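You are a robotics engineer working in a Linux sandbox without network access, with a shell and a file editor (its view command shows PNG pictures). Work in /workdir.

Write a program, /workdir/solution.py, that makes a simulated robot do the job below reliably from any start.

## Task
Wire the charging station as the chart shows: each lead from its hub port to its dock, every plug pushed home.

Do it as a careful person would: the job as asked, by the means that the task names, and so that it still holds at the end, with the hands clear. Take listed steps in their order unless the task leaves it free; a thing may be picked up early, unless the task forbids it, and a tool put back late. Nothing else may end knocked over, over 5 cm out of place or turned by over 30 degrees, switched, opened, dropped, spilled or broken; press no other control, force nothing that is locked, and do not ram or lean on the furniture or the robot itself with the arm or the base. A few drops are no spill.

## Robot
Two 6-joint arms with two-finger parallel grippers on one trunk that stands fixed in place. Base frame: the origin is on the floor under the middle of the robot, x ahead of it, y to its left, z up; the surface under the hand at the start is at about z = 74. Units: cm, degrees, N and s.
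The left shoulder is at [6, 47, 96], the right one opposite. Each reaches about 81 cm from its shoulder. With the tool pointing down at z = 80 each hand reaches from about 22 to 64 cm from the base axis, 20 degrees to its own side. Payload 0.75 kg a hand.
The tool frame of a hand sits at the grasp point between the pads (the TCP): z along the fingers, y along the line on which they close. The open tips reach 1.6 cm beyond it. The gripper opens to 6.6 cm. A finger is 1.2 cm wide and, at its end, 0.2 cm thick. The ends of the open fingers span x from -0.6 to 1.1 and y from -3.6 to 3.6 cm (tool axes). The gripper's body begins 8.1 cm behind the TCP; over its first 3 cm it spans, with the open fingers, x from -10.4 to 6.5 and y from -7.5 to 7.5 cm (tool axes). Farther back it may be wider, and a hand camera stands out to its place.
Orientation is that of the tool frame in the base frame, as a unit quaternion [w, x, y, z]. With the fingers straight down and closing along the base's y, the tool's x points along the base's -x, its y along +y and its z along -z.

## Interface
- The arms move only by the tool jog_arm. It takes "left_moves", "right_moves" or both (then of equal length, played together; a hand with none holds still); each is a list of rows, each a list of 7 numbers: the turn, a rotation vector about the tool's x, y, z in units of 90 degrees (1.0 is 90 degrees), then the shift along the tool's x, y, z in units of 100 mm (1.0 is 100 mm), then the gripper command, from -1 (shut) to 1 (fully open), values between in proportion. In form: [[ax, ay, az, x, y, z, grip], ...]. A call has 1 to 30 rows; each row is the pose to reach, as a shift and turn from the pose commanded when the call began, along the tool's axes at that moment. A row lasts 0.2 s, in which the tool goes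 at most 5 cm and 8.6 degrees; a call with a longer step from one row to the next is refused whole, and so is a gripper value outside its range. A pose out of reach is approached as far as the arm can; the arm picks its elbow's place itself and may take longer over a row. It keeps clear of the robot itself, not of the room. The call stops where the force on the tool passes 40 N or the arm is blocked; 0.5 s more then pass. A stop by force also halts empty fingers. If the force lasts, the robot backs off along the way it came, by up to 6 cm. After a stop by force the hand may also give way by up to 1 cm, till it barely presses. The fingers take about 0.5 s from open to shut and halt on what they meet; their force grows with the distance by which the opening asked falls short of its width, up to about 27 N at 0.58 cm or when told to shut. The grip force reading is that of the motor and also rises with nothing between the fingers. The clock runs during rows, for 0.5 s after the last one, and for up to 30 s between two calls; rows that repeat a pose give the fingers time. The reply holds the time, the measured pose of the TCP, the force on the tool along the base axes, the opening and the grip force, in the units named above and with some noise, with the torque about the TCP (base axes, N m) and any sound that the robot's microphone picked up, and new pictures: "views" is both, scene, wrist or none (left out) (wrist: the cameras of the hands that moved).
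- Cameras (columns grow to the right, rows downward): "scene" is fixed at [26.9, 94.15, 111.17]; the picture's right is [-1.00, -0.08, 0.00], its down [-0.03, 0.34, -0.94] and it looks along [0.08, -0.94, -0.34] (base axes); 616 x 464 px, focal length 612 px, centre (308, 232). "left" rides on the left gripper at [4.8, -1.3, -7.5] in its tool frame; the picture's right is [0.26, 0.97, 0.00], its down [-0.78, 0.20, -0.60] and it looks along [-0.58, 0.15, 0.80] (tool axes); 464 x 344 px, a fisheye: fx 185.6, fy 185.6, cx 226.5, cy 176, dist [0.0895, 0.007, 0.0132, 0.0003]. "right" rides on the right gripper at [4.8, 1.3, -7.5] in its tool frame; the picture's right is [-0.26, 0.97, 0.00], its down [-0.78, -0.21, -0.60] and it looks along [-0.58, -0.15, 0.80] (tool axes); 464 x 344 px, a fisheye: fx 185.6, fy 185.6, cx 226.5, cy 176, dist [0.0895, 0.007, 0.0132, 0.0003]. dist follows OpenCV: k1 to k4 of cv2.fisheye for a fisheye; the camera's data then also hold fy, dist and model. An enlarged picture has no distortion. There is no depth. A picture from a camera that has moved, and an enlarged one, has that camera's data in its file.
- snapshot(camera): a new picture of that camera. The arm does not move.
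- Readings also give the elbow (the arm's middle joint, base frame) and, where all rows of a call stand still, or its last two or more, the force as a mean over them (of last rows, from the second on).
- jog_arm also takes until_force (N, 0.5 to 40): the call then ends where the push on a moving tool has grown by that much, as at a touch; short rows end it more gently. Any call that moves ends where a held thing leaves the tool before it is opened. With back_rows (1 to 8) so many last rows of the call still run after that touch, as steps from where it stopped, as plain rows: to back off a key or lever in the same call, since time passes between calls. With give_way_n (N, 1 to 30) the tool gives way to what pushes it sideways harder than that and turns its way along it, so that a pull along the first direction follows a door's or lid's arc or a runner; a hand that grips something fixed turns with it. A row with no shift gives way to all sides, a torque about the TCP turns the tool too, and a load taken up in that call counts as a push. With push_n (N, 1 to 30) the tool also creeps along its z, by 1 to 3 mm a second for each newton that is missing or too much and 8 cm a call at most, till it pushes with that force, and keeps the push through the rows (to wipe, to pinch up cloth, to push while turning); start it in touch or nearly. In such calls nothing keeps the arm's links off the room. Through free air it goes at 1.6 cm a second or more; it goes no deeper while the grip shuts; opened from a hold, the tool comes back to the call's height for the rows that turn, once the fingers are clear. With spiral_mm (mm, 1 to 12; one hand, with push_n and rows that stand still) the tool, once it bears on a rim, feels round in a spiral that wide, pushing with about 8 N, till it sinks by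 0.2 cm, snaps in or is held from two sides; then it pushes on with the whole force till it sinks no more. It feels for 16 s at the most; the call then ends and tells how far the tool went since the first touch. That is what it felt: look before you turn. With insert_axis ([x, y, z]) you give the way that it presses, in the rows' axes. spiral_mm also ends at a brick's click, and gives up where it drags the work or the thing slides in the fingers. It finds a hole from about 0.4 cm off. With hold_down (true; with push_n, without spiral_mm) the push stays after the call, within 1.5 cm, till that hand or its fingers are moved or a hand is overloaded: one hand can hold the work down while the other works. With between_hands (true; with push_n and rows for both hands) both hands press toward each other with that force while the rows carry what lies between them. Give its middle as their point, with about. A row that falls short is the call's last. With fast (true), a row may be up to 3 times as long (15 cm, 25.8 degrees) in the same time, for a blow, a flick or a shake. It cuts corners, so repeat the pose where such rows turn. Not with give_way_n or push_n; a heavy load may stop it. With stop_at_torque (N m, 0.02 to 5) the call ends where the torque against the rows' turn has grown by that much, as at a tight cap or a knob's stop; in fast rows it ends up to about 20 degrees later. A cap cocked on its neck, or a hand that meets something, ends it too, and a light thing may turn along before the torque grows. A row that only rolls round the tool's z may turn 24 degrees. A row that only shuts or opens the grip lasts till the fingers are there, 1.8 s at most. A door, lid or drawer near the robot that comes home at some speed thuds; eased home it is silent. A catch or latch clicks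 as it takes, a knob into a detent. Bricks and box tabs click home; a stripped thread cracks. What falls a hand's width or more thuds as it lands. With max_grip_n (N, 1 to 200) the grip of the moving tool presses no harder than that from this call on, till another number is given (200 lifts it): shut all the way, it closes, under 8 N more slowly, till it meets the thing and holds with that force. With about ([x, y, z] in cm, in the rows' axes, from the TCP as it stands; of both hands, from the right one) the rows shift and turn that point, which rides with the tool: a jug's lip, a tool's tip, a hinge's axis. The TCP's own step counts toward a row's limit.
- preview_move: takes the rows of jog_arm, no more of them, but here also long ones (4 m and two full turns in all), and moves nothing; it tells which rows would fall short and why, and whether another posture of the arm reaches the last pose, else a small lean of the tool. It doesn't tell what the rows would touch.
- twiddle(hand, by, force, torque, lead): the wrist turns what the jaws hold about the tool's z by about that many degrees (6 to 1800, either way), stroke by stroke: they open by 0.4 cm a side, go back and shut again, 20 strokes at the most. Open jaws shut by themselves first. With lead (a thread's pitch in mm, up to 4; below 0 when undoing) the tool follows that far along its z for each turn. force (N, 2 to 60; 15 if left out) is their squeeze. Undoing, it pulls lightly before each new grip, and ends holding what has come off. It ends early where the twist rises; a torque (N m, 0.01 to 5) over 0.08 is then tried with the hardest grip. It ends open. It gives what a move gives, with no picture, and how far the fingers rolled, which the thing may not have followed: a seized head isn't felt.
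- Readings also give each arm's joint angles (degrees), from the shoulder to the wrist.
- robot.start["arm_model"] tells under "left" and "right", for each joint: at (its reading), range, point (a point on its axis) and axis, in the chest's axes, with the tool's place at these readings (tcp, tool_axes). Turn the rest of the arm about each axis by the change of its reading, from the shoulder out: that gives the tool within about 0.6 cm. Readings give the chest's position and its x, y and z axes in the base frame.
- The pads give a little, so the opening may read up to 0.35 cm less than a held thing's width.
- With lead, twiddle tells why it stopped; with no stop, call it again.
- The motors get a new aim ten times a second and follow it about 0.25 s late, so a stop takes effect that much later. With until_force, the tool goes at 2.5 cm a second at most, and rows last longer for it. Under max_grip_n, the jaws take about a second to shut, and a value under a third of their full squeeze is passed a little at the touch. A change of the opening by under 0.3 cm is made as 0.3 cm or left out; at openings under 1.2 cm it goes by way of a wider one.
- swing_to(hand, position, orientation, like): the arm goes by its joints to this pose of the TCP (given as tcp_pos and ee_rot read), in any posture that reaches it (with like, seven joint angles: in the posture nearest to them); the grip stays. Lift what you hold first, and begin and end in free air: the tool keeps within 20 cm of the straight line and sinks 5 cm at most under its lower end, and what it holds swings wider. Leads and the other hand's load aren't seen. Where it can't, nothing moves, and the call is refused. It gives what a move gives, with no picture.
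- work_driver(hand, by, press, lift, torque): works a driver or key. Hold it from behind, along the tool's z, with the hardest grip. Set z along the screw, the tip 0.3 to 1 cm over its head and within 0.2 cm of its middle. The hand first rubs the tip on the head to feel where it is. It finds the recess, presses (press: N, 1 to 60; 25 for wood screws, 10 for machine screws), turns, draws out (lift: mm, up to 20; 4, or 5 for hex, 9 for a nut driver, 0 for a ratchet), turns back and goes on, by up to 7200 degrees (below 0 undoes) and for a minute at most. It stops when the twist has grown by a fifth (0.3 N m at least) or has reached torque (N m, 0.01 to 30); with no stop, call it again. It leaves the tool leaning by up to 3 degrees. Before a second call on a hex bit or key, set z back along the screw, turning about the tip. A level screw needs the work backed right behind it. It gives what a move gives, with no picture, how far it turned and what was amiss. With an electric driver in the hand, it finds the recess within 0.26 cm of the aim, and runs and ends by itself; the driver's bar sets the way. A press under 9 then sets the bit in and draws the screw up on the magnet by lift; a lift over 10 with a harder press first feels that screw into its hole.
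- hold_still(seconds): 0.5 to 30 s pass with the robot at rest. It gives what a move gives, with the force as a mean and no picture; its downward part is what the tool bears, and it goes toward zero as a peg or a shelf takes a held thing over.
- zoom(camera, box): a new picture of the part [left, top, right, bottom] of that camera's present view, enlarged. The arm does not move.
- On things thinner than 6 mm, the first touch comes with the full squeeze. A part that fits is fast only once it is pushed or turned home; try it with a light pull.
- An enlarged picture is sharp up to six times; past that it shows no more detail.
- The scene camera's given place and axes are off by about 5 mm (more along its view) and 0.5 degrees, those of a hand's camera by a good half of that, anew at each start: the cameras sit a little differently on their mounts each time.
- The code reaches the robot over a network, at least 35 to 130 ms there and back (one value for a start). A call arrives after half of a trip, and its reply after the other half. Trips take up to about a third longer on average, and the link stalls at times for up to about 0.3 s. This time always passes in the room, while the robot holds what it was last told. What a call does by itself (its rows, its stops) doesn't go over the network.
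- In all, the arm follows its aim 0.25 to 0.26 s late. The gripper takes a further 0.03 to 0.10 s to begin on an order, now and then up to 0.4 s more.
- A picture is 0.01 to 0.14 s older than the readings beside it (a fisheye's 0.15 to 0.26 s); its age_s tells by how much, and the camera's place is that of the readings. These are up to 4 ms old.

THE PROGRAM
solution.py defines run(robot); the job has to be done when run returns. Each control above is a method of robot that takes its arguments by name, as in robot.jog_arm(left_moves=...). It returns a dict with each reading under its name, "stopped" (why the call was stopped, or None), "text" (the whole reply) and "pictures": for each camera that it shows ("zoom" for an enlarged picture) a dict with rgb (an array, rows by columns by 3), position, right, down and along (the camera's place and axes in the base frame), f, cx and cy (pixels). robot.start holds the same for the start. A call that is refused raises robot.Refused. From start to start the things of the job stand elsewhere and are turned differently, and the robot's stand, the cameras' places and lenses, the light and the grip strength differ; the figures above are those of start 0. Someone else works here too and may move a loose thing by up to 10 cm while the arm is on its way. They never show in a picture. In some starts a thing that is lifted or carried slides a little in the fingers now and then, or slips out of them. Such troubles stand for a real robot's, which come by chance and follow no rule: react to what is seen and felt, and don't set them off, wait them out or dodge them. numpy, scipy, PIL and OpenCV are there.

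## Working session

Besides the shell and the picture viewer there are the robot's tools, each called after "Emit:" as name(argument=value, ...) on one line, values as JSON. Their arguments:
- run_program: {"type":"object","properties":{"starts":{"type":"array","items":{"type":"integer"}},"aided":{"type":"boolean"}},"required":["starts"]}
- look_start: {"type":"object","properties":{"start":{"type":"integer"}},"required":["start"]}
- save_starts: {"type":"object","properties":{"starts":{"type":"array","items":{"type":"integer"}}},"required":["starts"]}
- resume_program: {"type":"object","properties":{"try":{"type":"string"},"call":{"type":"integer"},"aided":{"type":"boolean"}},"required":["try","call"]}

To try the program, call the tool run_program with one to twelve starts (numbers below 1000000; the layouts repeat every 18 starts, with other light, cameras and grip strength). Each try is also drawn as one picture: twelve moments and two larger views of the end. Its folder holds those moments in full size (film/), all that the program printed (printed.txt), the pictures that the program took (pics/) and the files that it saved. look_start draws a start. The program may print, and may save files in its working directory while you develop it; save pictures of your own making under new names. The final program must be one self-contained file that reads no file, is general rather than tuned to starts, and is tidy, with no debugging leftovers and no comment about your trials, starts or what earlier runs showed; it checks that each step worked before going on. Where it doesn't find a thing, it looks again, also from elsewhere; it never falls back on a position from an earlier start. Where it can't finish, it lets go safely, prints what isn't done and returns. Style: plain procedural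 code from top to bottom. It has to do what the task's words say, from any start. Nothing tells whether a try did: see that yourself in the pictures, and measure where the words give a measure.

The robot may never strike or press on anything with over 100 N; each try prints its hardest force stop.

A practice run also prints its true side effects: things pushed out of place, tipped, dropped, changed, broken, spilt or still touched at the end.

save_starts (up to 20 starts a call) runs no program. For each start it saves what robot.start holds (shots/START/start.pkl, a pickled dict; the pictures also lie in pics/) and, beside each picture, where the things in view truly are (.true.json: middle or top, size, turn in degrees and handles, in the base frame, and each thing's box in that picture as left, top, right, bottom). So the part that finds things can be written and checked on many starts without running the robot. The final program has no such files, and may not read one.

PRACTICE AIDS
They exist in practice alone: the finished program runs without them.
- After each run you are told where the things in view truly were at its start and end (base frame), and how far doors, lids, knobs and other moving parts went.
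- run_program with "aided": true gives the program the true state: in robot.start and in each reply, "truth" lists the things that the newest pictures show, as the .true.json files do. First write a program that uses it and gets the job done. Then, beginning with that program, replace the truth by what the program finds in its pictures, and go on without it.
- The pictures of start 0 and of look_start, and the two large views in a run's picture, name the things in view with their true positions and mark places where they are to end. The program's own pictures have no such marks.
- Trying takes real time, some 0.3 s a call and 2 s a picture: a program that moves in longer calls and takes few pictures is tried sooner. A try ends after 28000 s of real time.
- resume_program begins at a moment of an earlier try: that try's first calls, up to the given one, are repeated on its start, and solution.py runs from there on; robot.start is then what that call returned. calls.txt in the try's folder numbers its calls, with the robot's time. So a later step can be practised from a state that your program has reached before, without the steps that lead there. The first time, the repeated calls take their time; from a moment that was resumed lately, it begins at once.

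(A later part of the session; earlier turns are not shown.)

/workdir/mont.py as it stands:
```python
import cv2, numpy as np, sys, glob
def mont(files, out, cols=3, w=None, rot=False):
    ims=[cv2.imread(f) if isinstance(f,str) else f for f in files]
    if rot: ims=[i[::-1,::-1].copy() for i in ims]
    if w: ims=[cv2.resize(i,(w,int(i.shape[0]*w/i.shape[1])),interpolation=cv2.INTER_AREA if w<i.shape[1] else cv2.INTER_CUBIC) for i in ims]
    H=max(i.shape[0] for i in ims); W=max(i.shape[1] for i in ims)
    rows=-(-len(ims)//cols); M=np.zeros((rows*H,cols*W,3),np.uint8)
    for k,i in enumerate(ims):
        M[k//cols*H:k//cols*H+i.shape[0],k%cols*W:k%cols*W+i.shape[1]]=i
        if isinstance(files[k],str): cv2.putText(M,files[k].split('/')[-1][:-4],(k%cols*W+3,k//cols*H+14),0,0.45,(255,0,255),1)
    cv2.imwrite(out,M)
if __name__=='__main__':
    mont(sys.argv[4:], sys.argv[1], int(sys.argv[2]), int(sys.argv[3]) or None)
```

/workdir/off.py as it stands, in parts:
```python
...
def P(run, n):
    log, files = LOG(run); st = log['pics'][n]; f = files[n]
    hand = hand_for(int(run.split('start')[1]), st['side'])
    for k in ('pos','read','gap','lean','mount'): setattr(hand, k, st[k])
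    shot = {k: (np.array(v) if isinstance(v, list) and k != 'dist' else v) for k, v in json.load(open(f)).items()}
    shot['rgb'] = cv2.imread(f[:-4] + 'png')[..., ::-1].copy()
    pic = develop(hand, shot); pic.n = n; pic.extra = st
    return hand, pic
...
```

Emit:
run_program(starts=[20,21,23,25,28,30,49,53,37,40,44,51])

```text
start 20: the program ran to its end; ended at 718 s after 668 calls; force stops 0; side effects: none; picture: runs/035_start20/film.png
truly, at the start (base frame, cm): green lead middle [32.6, 16.7, 74.3]; green wide plug middle [43.2, 7.7, 74.5], turned -98.0 degrees; green slim plug middle [45.1, 22.6, 74.5], turned -97.0 degrees; red lead middle [33.7, 29.2, 74.3]; red wide plug middle [47.6, 28.8, 74.5], turned -59.0 degrees; red barrel plug middle [39.9, 41.6, 74.6], turned -59.0 degrees; yellow lead middle [29.5, -30.7, 74.2]; yellow wide plug middle [39.6, -21.1, 74.5], turned -79.0 degrees; yellow barrel plug middle [42.5, -35.9, 74.6], turned -79.0 degrees; orange lead middle [26.4, -6.3, 74.2]; orange wide plug middle [38.1, 1.2, 74.5], turned -90.0 degrees; orange slim plug middle [37.9, -13.8, 74.5], turned -90.0 degrees
truly, at the end (base frame, cm): green lead middle [41.3, 21.4, 75.6]; green wide plug middle [48.0, 11.0, 76.4], turned -90.0 degrees; green slim plug middle [47.9, 39.4, 76.4], turned -87.0 degrees; red lead middle [41.3, 1.1, 75.6]; red wide plug middle [48.0, 7.0, 76.4], turned -91.0 degrees; red barrel plug middle [48.1, -14.5, 76.4], turned -91.0 degrees; yellow lead middle [41.9, 11.1, 75.6]; yellow wide plug middle [48.0, 3.1, 76.3], turned -91.0 degrees; yellow barrel plug middle [48.1, 24.5, 76.4], turned -89.0 degrees; orange lead middle [38.2, -15.3, 74.9]; orange wide plug middle [48.0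, -1.0, 76.3], turned -89.0 degrees; orange slim plug middle [47.9, -29.5, 76.4], turned -90.0 degrees
All plugs are home.

start 21: the program ran to its end; ended at 669 s after 673 calls; force stops 0; side effects: none; picture: runs/035_start21/film.png
truly, at the start (base frame, cm): green lead middle [35.6, 3.3, 74.2]; green wide plug middle [48.2, -2.5, 74.5], turned -82.0 degrees; green slim plug middle [46.0, 12.3, 74.5], turned -82.0 degrees; red lead middle [28.0, 19.4, 74.3]; red wide plug middle [38.4, 9.9, 74.6], turned -102.0 degrees; red barrel plug middle [40.7, 24.7, 74.6], turned -100.0 degrees; yellow lead middle [30.3, -40.3, 74.2]; yellow wide plug middle [36.8, -28.1, 74.5], turned -61.0 degrees; yellow barrel plug middle [44.2, -41.1, 74.6], turned -61.0 degrees; orange lead middle [30.4, -12.8, 74.2]; orange wide plug middle [43.2, -7.3, 74.5], turned -99.0 degrees; orange slim plug middle [40.7, -22.1, 74.5], turned -99.0 degrees
truly, at the end (base frame, cm): green lead middle [43.0, 15.2, 75.0]; green wide plug middle [53.0, 1.1, 76.3], turned -91.0 degrees; green slim plug middle [52.9, 29.4, 76.4], turned -86.0 degrees; red lead middle [44.0, -13.5, 77.0]; red wide plug middle [53.0, -3.0, 76.3], turned -88.0 degrees; red barrel plug middle [53.1, -24.5, 76.4], turned -90.0 degrees; yellow lead middle [43.1, 4.9, 77.0]; yellow wide plug middle [53.0, -6.9, 76.4], turned -92.0 degrees; yellow barrel plug middle [53.1, 14.5, 76.4], turned -90.0 degrees; orange lead middle [43.2, -25.3, 75.0]; orange wide plug middle [53.0, -11.0, 76.4], turned -89.0 degrees; orange slim plug middle [52.9, -39.4, 76.4], turned -92.0 degrees
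All plugs are home.

start 23: the program ran to its end; ended at 614 s after 611 calls; force stops 0; side effects: none; picture: runs/035_start23/film.png
truly, at the start (base frame, cm): green lead middle [25.4, 22.3, 74.3]; green wide plug middle [36.1, 13.6, 74.5], turned -94.0 degrees; green slim plug middle [37.8, 28.7, 74.5], turned -97.0 degrees; red lead middle [33.5, 49.8, 74.2]; red wide plug middle [43.1, 39.8, 74.5], turned -103.0 degrees; red barrel plug middle [46.7, 54.3, 74.6], turned -104.0 degrees; yellow lead middle [26.0, -26.8, 74.2]; yellow wide plug middle [33.1, -14.9, 74.5], turned -63.0 degrees; yellow barrel plug middle [39.8, -28.3, 74.6], turned -63.0 degrees; orange lead middle [32.7, 9.9, 74.2]; orange wide plug middle [46.7, 10.0, 74.5], turned -122.0 degrees; orange slim plug middle [38.5, -2.6, 74.5], turned -123.0 degrees
truly, at the end (base frame, cm): green lead middle [38.0, 29.7, 75.0]; green wide plug middle [48.0, 16.0, 76.4], turned -91.0 degrees; green slim plug middle [47.9, 44.4, 76.4], turned -85.0 degrees; red lead middle [38.5, -1.3, 76.3]; red wide plug middle [48.0, 12.0, 76.4], turned -89.0 degrees; red barrel plug middle [48.0, -9.5, 76.5], turned -90.0 degrees; yellow lead middle [39.0, 18.5, 77.0]; yellow wide plug middle [48.0, 8.1, 76.4], turned -91.0 degrees; yellow barrel plug middle [48.1, 29.5, 76.4], turned -90.0 degrees; orange lead middle [38.2, -10.1, 75.0]; orange wide plug middle [48.0, 4.0, 76.4], turned -89.0 degrees; orange slim plug middle [47.9, -24.5, 76.4], turned -91.0 degrees
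All plugs are home.

start 25: the program ran to its end; ended at 692 s after 632 calls; force stops 0; side effects: none; picture: runs/035_start25/film.png
truly, at the start (base frame, cm): green lead middle [31.8, 7.9, 74.2]; green wide plug middle [42.1, -1.4, 74.5], turned -99.0 degrees; green slim plug middle [44.4, 13.4, 74.5], turned -99.0 degrees; red lead middle [26.2, 32.6, 74.2]; red wide plug middle [34.9, 21.8, 74.5], turned -108.0 degrees; red barrel plug middle [39.7, 36.1, 74.6], turned -108.0 degrees; yellow lead middle [32.4, -40.2, 74.2]; yellow wide plug middle [41.1, -29.3, 74.5], turned -71.0 degrees; yellow barrel plug middle [45.9, -43.5, 74.6], turned -71.0 degrees; orange lead middle [32.9, -9.2, 74.2]; orange wide plug middle [46.8, -8.1, 74.5], turned -118.0 degrees; orange slim plug middle [39.7, -21.3, 74.5], turned -118.0 degrees; wiring chart middle [72.3, 3.4, 87.3], turned -89.0 degrees
truly, at the end (base frame, cm): green lead middle [38.0, 15.3, 75.0]; green wide plug middle [48.0, 1.1, 76.3], turned -92.0 degrees; green slim plug middle [47.9, 29.4, 76.4], turned -87.0 degrees; red lead middle [37.9, -14.6, 76.8]; red wide plug middle [48.0, -3.1, 76.4], turned -89.0 degrees; red barrel plug middle [48.1, -24.5, 76.4], turned -90.0 degrees; yellow lead middle [39.8, 4.0, 75.8]; yellow wide plug middle [48.0, -6.9, 76.4], turned -94.0 degrees; yellow barrel plug middle [48.1, 14.5, 76.4], turned -89.0 degrees; orange lead middle [38.1, -25.4, 75.0]; orange wide plug middle [48.0, -11.1, 76.4], turned -89.0 degrees; orange slim plug middle [47.9, -39.4, 76.4], turned -93.0 degrees
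All plugs are home.

start 28: the program ran to its end; ended at 565 s after 561 calls; force stops 0; side effects: none; picture: runs/035_start28/film.png
truly, at the start (base frame, cm): green lead middle [30.8, 14.5, 74.2]; green wide plug middle [42.8, 7.4, 74.5], turned -88.0 degrees; green slim plug middle [42.1, 22.4, 74.5], turned -88.0 degrees; red lead middle [25.6, 36.0, 74.1]; red wide plug middle [38.3, 30.4, 74.5], turned -81.0 degrees; red barrel plug middle [36.1, 45.2, 74.6], turned -81.0 degrees; yellow lead middle [30.1, -24.1, 74.2]; yellow wide plug middle [43.8, -21.8, 74.5], turned -113.0 degrees; yellow barrel plug middle [38.0, -35.6, 74.6], turned -113.0 degrees; orange lead middle [36.7, -9.0, 74.2]; orange wide plug middle [44.4, 2.6, 74.5], turned -66.0 degrees; orange slim plug middle [50.4, -11.2, 74.5], turned -66.0 degrees
truly, at the end (base frame, cm): green lead middle [43.2, 25.3, 75.0]; green wide plug middle [53.0, 11.0, 76.4], turned -90.0 degrees; green slim plug middle [52.9, 39.5, 76.4], turned -89.0 degrees; red lead middle [43.1, -5.5, 76.6]; red wide plug middle [53.0, 7.0, 76.4], turned -89.0 degrees; red barrel plug middle [53.1, -14.5, 76.4], turned -90.0 degrees; yellow lead middle [44.0, 13.9, 77.1]; yellow wide plug middle [53.0, 3.0, 76.4], turned -90.0 degrees; yellow barrel plug middle [52.9, 24.5, 76.4], turned -89.0 degrees; orange lead middle [43.1, -15.2, 75.0]; orange wide plug middle [53.0, -1.0, 76.4], turned -89.0 degrees; orange slim plug middle [52.8, -29.4, 76.4], turned -94.0 degrees
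All plugs are home.

start 30: the program ran to its end; ended at 701 s after 639 calls; force stops 0; side effects: none; picture: runs/035_start30/film.png
truly, at the start (base frame, cm): green lead middle [37.8, 15.5, 74.2]; green wide plug middle [48.6, 6.6, 74.5], turned -97.0 degrees; green slim plug middle [50.2, 21.5, 74.5], turned -96.0 degrees; red lead middle [32.6, 27.0, 74.4]; red wide plug middle [45.9, 27.1, 74.5], turned -57.0 degrees; red barrel plug middle [39.6, 38.9, 74.6], turned -59.0 degrees; yellow lead middle [31.5, -34.7, 74.2]; yellow wide plug middle [36.7, -21.9, 74.5], turned -55.0 degrees; yellow barrel plug middle [45.4, -34.1, 74.6], turned -55.0 degrees; orange lead middle [30.3, -3.8, 74.2]; orange wide plug middle [42.7, 2.5, 74.5], turned -96.0 degrees; orange slim plug middle [41.0, -12.4, 74.5], turned -96.0 degrees
truly, at the end (base frame, cm): green lead middle [43.2, 25.2, 75.0]; green wide plug middle [53.0, 11.0, 76.4], turned -90.0 degrees; green slim plug middle [52.9, 39.5, 76.4], turned -89.0 degrees; red lead middle [43.7, -5.0, 76.8]; red wide plug middle [53.0, 7.0, 76.4], turned -89.0 degrees; red barrel plug middle [53.0, -14.4, 76.4], turned -92.0 degrees; yellow lead middle [42.9, 14.5, 77.0]; yellow wide plug middle [53.0, 3.0, 76.4], turned -91.0 degrees; yellow barrel plug middle [53.1, 24.5, 76.4], turned -90.0 degrees; orange lead middle [43.1, -15.2, 74.9]; orange wide plug middle [53.0, -1.0, 76.3], turned -90.0 degrees; orange slim plug middle [52.9, -29.4, 76.3], turned -93.0 degrees
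All plugs are home.

start 49: the program ran to its end; ended at 741 s after 667 calls; force stops 0; side effects: none; picture: runs/035_start49/film.png
truly, at the start (base frame, cm): green lead middle [24.8, 18.1, 74.3]; green wide plug middle [37.4, 12.2, 74.5], turned -82.0 degrees; green slim plug middle [35.3, 27.0, 74.5], turned -82.0 degrees; red lead middle [25.0, 34.9, 74.2]; red wide plug middle [38.9, 36.0, 74.5], turned -53.0 degrees; red barrel plug middle [29.8, 47.9, 74.6], turned -53.0 degrees; yellow lead middle [35.0, -35.0, 74.2]; yellow wide plug middle [40.5, -22.2, 74.5], turned -56.0 degrees; yellow barrel plug middle [48.9, -34.7, 74.6], turned -56.0 degrees; orange lead middle [27.2, 8.7, 74.2]; orange wide plug middle [38.5, 16.7, 74.5], turned -87.0 degrees; orange slim plug middle [39.2, 1.7, 74.5], turned -87.0 degrees; wiring chart middle [67.1, 14.7, 87.3], turned -82.0 degrees
truly, at the end (base frame, cm): green lead middle [33.1, 30.1, 75.0]; green wide plug middle [43.0, 16.0, 76.4], turned -90.0 degrees; green slim plug middle [42.9, 44.5, 76.4], turned -88.0 degrees; red lead middle [34.6, 1.2, 75.7]; red wide plug middle [43.0, 12.0, 76.4], turned -89.0 degrees; red barrel plug middle [42.9, -9.5, 76.4], turned -91.0 degrees; yellow lead middle [32.8, 18.7, 77.0]; yellow wide plug middle [42.9, 8.1, 76.4], turned -91.0 degrees; yellow barrel plug middle [43.1, 29.5, 76.4], turned -91.0 degrees; orange lead middle [33.3, -9.9, 75.0]; orange wide plug middle [43.0, 4.0, 76.4], turned -90.0 degrees; orange slim plug middle [42.9, -24.4, 76.4], turned -92.0 degrees
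All plugs are home.

start 53: the program ran to its end; ended at 653 s after 635 calls; force stops 0; side effects: none; picture: runs/035_start53/film.png
truly, at the start (base frame, cm): green lead middle [25.1, 16.1, 74.3]; green wide plug middle [33.4, 4.9, 74.5], turned -110.0 degrees; green slim plug middle [38.6, 19.0, 74.5], turned -111.0 degrees; red lead middle [30.5, 28.0, 74.2]; red wide plug middle [45.5, 25.4, 74.5], turned -56.0 degrees; red barrel plug middle [37.1, 37.8, 74.6], turned -56.0 degrees; yellow lead middle [33.5, -28.1, 74.2]; yellow wide plug middle [44.5, -19.6, 74.5], turned -85.0 degrees; yellow barrel plug middle [45.9, -34.5, 74.6], turned -85.0 degrees; orange lead middle [28.9, 2.0, 74.2]; orange wide plug middle [42.8, 2.2, 74.5], turned -122.0 degrees; orange slim plug middle [34.8, -10.5, 74.5], turned -122.0 degrees
truly, at the end (base frame, cm): green lead middle [38.1, 25.0, 75.0]; green wide plug middle [48.0, 11.0, 76.4], turned -91.0 degrees; green slim plug middle [47.9, 39.5, 76.4], turned -89.0 degrees; red lead middle [38.8, -5.6, 76.1]; red wide plug middle [48.0, 7.0, 76.4], turned -90.0 degrees; red barrel plug middle [48.0, -14.5, 76.4], turned -90.0 degrees; yellow lead middle [37.9, 14.7, 77.0]; yellow wide plug middle [48.0, 3.0, 76.4], turned -91.0 degrees; yellow barrel plug middle [48.0, 24.5, 76.4], turned -90.0 degrees; orange lead middle [38.2, -15.4, 75.0]; orange wide plug middle [48.0, -1.0, 76.4], turned -90.0 degrees; orange slim plug middle [47.9, -29.5, 76.4], turned -91.0 degrees
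All plugs are home.

start 37: the program ran to its end; ended at 672 s after 624 calls; force stops 0; side effects: none; picture: runs/035_start37/film.png
truly, at the start (base frame, cm): green lead middle [27.5, 20.5, 74.4]; green wide plug middle [36.0, 9.5, 74.5], turned -112.0 degrees; green slim plug middle [40.9, 23.6, 74.5], turned -109.0 degrees; red lead middle [34.2, 32.1, 74.2]; red wide plug middle [48.0, 31.3, 74.5], turned -60.0 degrees; red barrel plug middle [40.6, 44.4, 74.6], turned -60.0 degrees; yellow lead middle [29.3, -18.9, 74.2]; yellow wide plug middle [43.2, -18.4, 74.5], turned -121.0 degrees; yellow barrel plug middle [35.5, -31.3, 74.6], turned -121.0 degrees; orange lead middle [31.5, 0.8, 74.2]; orange wide plug middle [44.8, 4.8, 74.5], turned -106.0 degrees; orange slim plug middle [40.6, -9.6, 74.5], turned -106.0 degrees; wiring chart middle [74.5, 16.2, 87.3], turned -83.0 degrees
truly, at the end (base frame, cm): green lead middle [38.1, 25.2, 75.0]; green wide plug middle [48.0, 11.0, 76.4], turned -91.0 degrees; green slim plug middle [47.9, 39.4, 76.4], turned -88.0 degrees; red lead middle [38.4, -6.0, 76.3]; red wide plug middle [48.0, 7.0, 76.4], turned -89.0 degrees; red barrel plug middle [48.1, -14.5, 76.4], turned -90.0 degrees; yellow lead middle [39.0, 13.4, 77.0]; yellow wide plug middle [47.9, 3.1, 76.4], turned -92.0 degrees; yellow barrel plug middle [48.1, 24.5, 76.4], turned -90.0 degrees; orange lead middle [38.2, -15.4, 74.9]; orange wide plug middle [48.0, -1.0, 76.3], turned -90.0 degrees; orange slim plug middle [47.9, -29.5, 76.4], turned -91.0 degrees
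All plugs are home.

start 40: the program ran to its end; ended at 621 s after 628 calls; force stops 0; side effects: none; picture: runs/035_start40/film.png
truly, at the start (base frame, cm): green lead middle [30.3, 14.3, 74.2]; green wide plug middle [44.2, 15.1, 74.5], turned -54.0 degrees; green slim plug middle [35.4, 27.2, 74.5], turned -54.0 degrees; red lead middle [31.8, 47.2, 74.2]; red wide plug middle [40.6, 36.4, 74.5], turned -108.0 degrees; red barrel plug middle [45.3, 50.6, 74.6], turned -108.0 degrees; yellow lead middle [30.8, -34.0, 74.2]; yellow wide plug middle [37.0, -21.6, 74.5], turned -59.0 degrees; yellow barrel plug middle [44.7, -34.4, 74.6], turned -59.0 degrees; orange lead middle [27.2, -5.6, 74.2]; orange wide plug middle [37.9, 3.3, 74.5], turned -83.0 degrees; orange slim plug middle [39.6, -11.7, 74.5], turned -83.0 degrees
truly, at the end (base frame, cm): green lead middle [38.1, 25.2, 75.0]; green wide plug middle [48.0, 11.0, 76.4], turned -90.0 degrees; green slim plug middle [47.9, 39.4, 76.4], turned -86.0 degrees; red lead middle [38.5, -6.2, 76.3]; red wide plug middle [48.0, 7.0, 76.4], turned -89.0 degrees; red barrel plug middle [48.1, -14.5, 76.4], turned -89.0 degrees; yellow lead middle [39.0, 13.6, 77.0]; yellow wide plug middle [48.0, 3.1, 76.4], turned -91.0 degrees; yellow barrel plug middle [48.0, 24.5, 76.4], turned -89.0 degrees; orange lead middle [38.2, -15.3, 75.0]; orange wide plug middle [48.0, -1.0, 76.3], turned -89.0 degrees; orange slim plug middle [47.9, -29.5, 76.4], turned -91.0 degrees
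All plugs are home.

start 44: the program ran to its end; ended at 623 s after 605 calls; force stops 0; side effects: none; picture: runs/035_start44/film.png
truly, at the start (base frame, cm): green lead middle [30.9, 19.7, 74.2]; green wide plug middle [40.9, 10.0, 74.5], turned -101.0 degrees; green slim plug middle [43.7, 24.8, 74.5], turned -101.0 degrees; red lead middle [33.1, 44.2, 74.2]; red wide plug middle [39.4, 31.8, 74.5], turned -120.0 degrees; red barrel plug middle [47.0, 44.8, 74.6], turned -120.0 degrees; yellow lead middle [31.0, -22.2, 74.2]; yellow wide plug middle [44.9, -20.8, 74.5], turned -117.0 degrees; yellow barrel plug middle [38.1, -34.1, 74.6], turned -117.0 degrees; orange lead middle [29.1, -7.3, 74.2]; orange wide plug middle [38.6, 2.8, 74.5], turned -75.0 degrees; orange slim plug middle [42.3, -11.8, 74.5], turned -77.0 degrees; wiring chart middle [72.3, 8.9, 87.3], turned -84.0 degrees
truly, at the end (base frame, cm): green lead middle [38.1, 25.3, 75.0]; green wide plug middle [48.0, 11.1, 76.3], turned -91.0 degrees; green slim plug middle [47.9, 39.5, 76.4], turned -89.0 degrees; red lead middle [39.0, -5.8, 76.3]; red wide plug middle [48.0, 7.0, 76.4], turned -90.0 degrees; red barrel plug middle [48.0, -14.4, 76.5], turned -91.0 degrees; yellow lead middle [37.9, 14.5, 77.0]; yellow wide plug middle [48.0, 3.0, 76.4], turned -90.0 degrees; yellow barrel plug middle [48.0, 24.5, 76.4], turned -89.0 degrees; orange lead middle [38.1, -15.4, 75.1]; orange wide plug middle [48.0, -1.1, 76.5], turned -88.0 degrees; orange slim plug middle [47.9, -29.3, 76.4], turned -95.0 degrees
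All plugs are home.

start 51: the program ran to its end; ended at 1519 s after 1451 calls; force stops 0; side effects: none; picture: runs/035_start51/film.png
truly, at the start (base frame, cm): green lead middle [28.7, 20.0, 74.2]; green wide plug middle [35.2, 8.6, 74.5], turned -123.0 degrees; green slim plug middle [43.2, 21.2, 74.5], turned -123.0 degrees; red lead middle [26.2, 38.6, 74.2]; red wide plug middle [33.5, 26.8, 74.5], turned -116.0 degrees; red barrel plug middle [40.0, 40.3, 74.6], turned -116.0 degrees; yellow lead middle [33.3, -26.0, 74.2]; yellow wide plug middle [43.8, -17.0, 74.5], turned -82.0 degrees; yellow barrel plug middle [45.9, -31.8, 74.6], turned -82.0 degrees; orange lead middle [26.7, -1.9, 74.2]; orange wide plug middle [40.3, 0.8, 74.5], turned -111.0 degrees; orange slim plug middle [34.8, -13.1, 74.5], turned -111.0 degrees; wiring chart middle [74.8, 10.1, 87.3], turned -96.0 degrees
truly, at the end (base frame, cm): green lead middle [29.9, 20.1, 74.2]; green wide plug middle [43.6, 10.7, 74.5], turned -100.0 degrees; green slim plug middle [35.8, 36.8, 74.5], turned -54.0 degrees; red lead middle [30.0, 56.1, 74.3]; red wide plug middle [42.0, 55.3, 74.6], turned -82.0 degrees; red barrel plug middle [36.2, 49.1, 74.6], turned -156.0 degrees; yellow lead middle [32.0, 24.4, 74.5]; yellow wide plug middle [40.6, 18.3, 74.5], turned -147.0 degrees; yellow barrel plug middle [42.9, 24.1, 74.7], turned -77.0 degrees; orange lead middle [38.1, -15.0, 75.0]; orange wide plug middle [48.0, -1.0, 76.4], turned -89.0 degrees; orange slim plug middle [47.9, -29.3, 76.4], turned -95.0 degrees
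the green lead in its dock: the plug sits askew in the fingers
the green lead in its dock: the plug sits askew in the fingers
the green lead in its dock: the plug sits askew in the fingers
the green lead in its dock: the plug sits askew in the fingers
the green lead in its dock: the plug sits askew in the fingers
the green lead in its dock: the plug sits askew in the fingers
the green lead in its dock: the plug sits askew in the fingers
the green lead in its dock: the plug sits askew in the fingers
the green lead in its dock: the plug sits askew in the fingers
the green lead in hub port 1: the plug sits askew in the fingers
the green lead in hub port 1: the plug sits askew in the fingers
the green lead in hub port 1: the plug sits askew in the fingers
the green lead in hub port 1: the plug sits askew in the fingers
the green lead in hub port 1: the plug sits askew in the fingers
the green lead in hub port 1: the plug sits askew in the fingers
the green lead in hub port 1: the plug sits askew in the fingers
the green lead in hub port 1: the plug sits askew in the fingers
the green lead in hub port 1: the plug sits askew in the fingers
the green lead in hub port 1: the plug sits askew in the fingers
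the green lead in hub port 1: the plug sits askew in the fingers
the yellow lead in hub port 3: the plug sits askew in the fingers
the yellow lead in hub port 3: the plug sits askew in the fingers
the yellow lead in hub port 3: the plug sits askew in the fingers
the yellow lead in hub port 3: the plug sits askew in the fingers
the yellow lead in hub port 3: the plug sits askew in the fingers
the yellow lead in hub port 3: the plug sits askew in the fingers
the yellow lead in hub port 3: the plug sits askew in the fingers
the yellow lead in hub port 3: the plug sits askew in the fingers
the yellow lead in hub port 3: the plug sits askew in the fingers
the yellow lead in its dock: the plug sits askew in the fingers
the yellow lead in its dock: the plug sits askew in the fingers
the yellow lead in its dock: the plug sits askew in the fingers
```

```bash
cd /workdir; grep '^mount\|^study\|^leans' runs/035_start51/notes.txt; grep -m1 -B14 'askew' runs/035_start51/notes.txt | cut -c1-200; grep '   held' runs/035_start51/notes.txt | head -24; grep -h '^mount' runs/03[345]_*/notes.txt | sort -k6 | awk '{printf "%s; ", $0}' | tr -s ' ' | sed 's/mount //g' | cut -c1-3000
```

```text
mount left [0.34 0.19 0.93] 0.97
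mount right [ 0.13 -0.22 -0.33] 1.0
study left wide [50.04  6.1  76.26] [ 3.4 -0.5 -0.4] 0.99 10.9
study right wide [49.17  4.39 75.78] [ 2.1  2.8 -2.2] 0.99 20.4
study left barrel [49.52 25.38 76.16] [ 2.9  1.  -1.4] 0.96 9.7
study left slim [49.4  39.57 76.13] [-0.5  0.5  0.1] 0.95 11.9
study right barrel [ 49.02 -14.99  75.97] [ 2.2  2.2 -3.4] 0.99 5.7
study right slim [ 49.47 -29.67  76.31] [ 1.1 -0.6  0.4] 0.9 13.9
leans left [[2.7, 0.5, -2.0], [2.2, -1.0, -2.3], [1.8, -1.5, -2.1]]
leans right [[-0.1, -2.8, -3.0], [0.3, -2.2, -4.0], [1.5, -1.6, -4.0]]
   [pic 46 plug]
route left 15 slim [44.5 20.6 74. ] -34 True
   clearance 3.3 True
   fits 0.92 [('slim', 9.6, 1.0), ('wide', 5.0, 0.49)] (array([44.68, 20.62, 74.09]), array([-34.,   0.,  -0.]))
   [pic 47 near]
   hemmed 0.0 0.0
      low 0.8 [-0.17  0.07  0.58] [-0.7  0.7  1.1]
      low 0.4 [ 0.09 -0.11  0.47] [-1.2  0.9  1.5]
      low 0 [ 0.16 -0.15  0.18] [-1.2  0.8  3.9]
   grip slim 1.7 1.6 -0.03 down [ 0.26 -0.12  0.18] [ 0.8 -1.  -0.4] gap -0.03 5.9 248.7
   held [-1.08  0.    1.88] [-0.3 17.1 -0. ] 6.5 0.96 1.19 28.1 1
   held [-1.08  0.    1.88] [ 0.  17.1  0. ] 0.0 0.0 1.19 27.2 5
   [pic 49 port]
   port [0.09 0.   0.01] [-0.1  0.1  0. ] 0.91 18.0 [-0.09 -0.    0.06]
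SETBACK the plug sits askew in the fingers
   held [-1.63  0.    1.2 ] [-0.   4.6 -0.1] 5.7 0.82 1.05 26.6 1
   held [-1.22 -0.03  1.69] [ 0.4 14.7  0.1] 8.1 0.98 1.59 29.9 1
   held [-1.52 -0.01  2.1 ] [-0.1 19.2 -0.2] 6.1 0.98 1.19 28.1 1
   held [-1.59 -0.    2.14] [-0.1 18.5 -0.2] 6.1 1.0 1.19 28.7 1
   held [-1.55 -0.02  2.12] [-0.1 18.9 -0.2] 6.2 1.0 1.19 27.4 1
   held [-1.41  0.03  1.34] [-0.3  7.8  0.2] 5.9 0.67 1.05 27.3 1
   held [-1.08  0.    1.88] [-0.3 17.1 -0. ] 6.5 0.96 1.19 28.1 1
   held [-1.08  0.    1.88] [ 0.  17.1  0. ] 0.0 0.0 1.19 27.2 5
   held [-1.58  0.02  1.9 ] [-0.3 14.6 -0.1] 6.0 0.92 1.19 30.2 1
   held [-1.58 -0.    1.9 ] [ 0.  14.6  0. ] 0.0 0.0 1.19 30.4 5
   held [-1.55  0.05  1.7 ] [-0.3  9.3  0.1] 7.0 0.79 1.19 29.3 1
   held [-1.55  0.    1.7 ] [ 0.   9.3 -0. ] 0.0 0.0 1.19 29.1 5
   held [-1.35  0.05  1.67] [-0.8 10.1  0. ] 7.3 0.79 1.19 28.6 1
   held [-1.35 -0.    1.67] [ 0.  10.1  0. ] 0.0 0.0 1.19 28.7 5
   held [-1.3   0.04  1.84] [-0.1 15.1  0. ] 6.6 0.84 1.19 27.9 1
   held [-1.3  -0.    1.84] [ 0.  15.1  0. ] 0.0 0.0 1.19 28.4 5
   held [-1.28  0.03  1.68] [-0.5  9.8 -0. ] 7.0 0.73 1.19 29.2 1
   held [-1.28  0.    1.68] [ 0.   9.8 -0. ] 0.0 0.0 1.19 29.1 5
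   held [-1.58  0.03  1.7 ] [-0.2  9.7  0. ] 6.4 0.8 1.19 27.7 1
   held [-1.58 -0.    1.7 ] [0.  9.7 0. ] 0.0 0.0 1.19 27.5 5
   held [-1.37  0.05  1.67] [ 0.1 10.2  0.1] 6.7 0.75 1.19 29.4 1
   held [-1.37 -0.    1.67] [ 0.  10.2  0. ] 0.0 0.0 1.19 29.2 5
   held [-1.22  0.01  1.82] [-0.2 15.1 -0. ] 6.2 0.84 1.19 30.4 1
   held [-1.22 -0.    1.82] [ 0.  15.1  0. ] 0.0 0.0 1.19 29.9 5
right [ 0.12 -0. 0.16] 1.0; left [ 0.32 -0.3 -0.14] 1.0; left [ 0.12 -0.21 0.02] 1.0; right [ 0.27 -0.13 0.06] 1.0; left [ 0.04 -0.05 0.07] 0.65; left [ 0.05 -0.07 0.09] 0.69; left [ 0.4 -0.02 0.15] 0.92; left [ 0.04 -0.08 0.16] 1.0; left [ 0.04 -0.03 0.22] 1.0; right [ 0.28 -0.22 0.31] 0.81; right [-0.45 -0.1 -0. ] 0.96; right [-0.53 -0.06 0. ] 1.0; left [ 0.01 0.07 -0.01] 1.0; right [ 0.1 -0.09 -0.01] 1.0; left [ 0.12 0.07 -0.02] 0.96; left [ 0.1 -0.07 -0.08] 1.0; left [ 0.23 -0.18 -0.1 ] 1.0; right [ 0.03 0.03 -0.11] 0.65; left [ 0.06 0.02 -0.15] 0.88; right [ 0.03 0.05 -0.15] 1.0; right [ 0.08 0.22 -0.15] 1.0; left [ 0.46 -0.01 -0.16] 1.0; right [ 0.28 0.15 -0.16] 1.0; left [ 0.36 0.28 -0.28] 1.0; right [ 0.23 0.27 -0.29] 1.0; right [ 0.13 -0.22 -0.33] 1.0; left [ 0.03 -0.08 -0.4 ] 0.96; right [ 0.51 -0.17 -0.44] 0.88; left [ 0.11 -0.26 -0.45] 0.76; left [ 0.04 -0.06 -0.53] 1.0; right [-0.3 0.16 0.35] 0.65; left [0.11 0.14 0.14] 0.73; right [-0.23 -0.13 0.22] 0.77; right [-0.35 0.01 -0.04] 0.77; right [-0.3 -0.25 0.72] 0.79; left [-0.19 -0.14 -0.27] 0.81; right [-0.13 0.16 0.32] 0.81; right [-0.48 0.14 0.78] 0.83; right [0.03 0.15 0.26] 0.88; right [0.38 0.24 0.06] 0.88; right [0.12 0.34 0.36] 0.92; right [-0.12 -0.08 0.33] 0.93; right [-0.2 -0.2 0.54] 0.93; left [-0.33 -0.11 0.55] 0.96; left [-0.48 -0.14 0.07] 0.96; left [0.09 0.45 0.38] 0.96; left [-0.46 0.09 0.68] 0.97; left [0.34 0.19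 0.93] 0.97; left [-0.02 0.11 -0.15] 1.0; left [-0.02 0.12 -0.23] 1.0; left [-0.03 0.08 0.27] 1.0; left [-0.1 0.01 0.14] 1.0; left [-0.16 -0.16 0.26] 1.0; left [-0.18 0.11 0.06] 1.0; left [-0.18 -0.15 0.24] 1.0; left [-0.19 -0.02 0.37] 1.0; left [-0.3 0.17 -0.23] 1.0; left [-0.41 -0.13 0.53] 1.0; left [0.06 0.22 0.48] 1.0; right [-0. 0.03 -0.04] 1.0; right [-0.02 0.01 -0.05] 1.0; right [-0.04 0.22 0.21] 1.0; right [-0.09 -0.01 0.09] 1.0; right [-0.14 -0.19 0.29] 1.0; right [-0.16 -0.28 -0.29] 1.0; right [-0.29 0.15 0.29] 1.0; right [-0.35 0.36 -0.07] 1.0; right [-0.48 -0.18 0.27] 1.0; right [0.03 0.03 0.12] 1.0; right [0.05 0.01 0.22] 1.0; left [-0.25 -0.11 -0.1 ] 0.88; left [-0.38 -0.25 0.3 ] 0.96; right [-0.06 -0.08 0.1 ] 1.0; right [-0.37 -0.27 0.3 ] 1.0; 
```

```bash
cd /workdir && cat > t_m.py <<'EOF'
from off import *
ims=[]
for n in (0,48,49,55):
    hand,pic=P('035_start51',n)
    im=pic.raw[...,::-1].astype(np.uint8).copy()
    for m,c in ((pic.finger[1],(255,0,0)),(pic.finger[-1],(0,0,255)),(pic.lead['green'].astype(np.uint8),(255,255,255))):
        cv2.drawContours(im,cv2.findContours(m,cv2.RETR_LIST,cv2.CHAIN_APPROX_NONE)[0],-1,c,1)
    ims.append(im); print(n,hand.side,hand.mount,pic.f)
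mont(ims,'v/a.png',4,400)
EOF
python3 t_m.py
```

```text
0 left [0. 0. 0.] 408.5
48 left [0.33935406 0.19099482 0.92796136] 822.0
49 left [0.33935406 0.19099482 0.92796136] 457.7
55 left [0.33935406 0.19099482 0.92796136] 435.5
```

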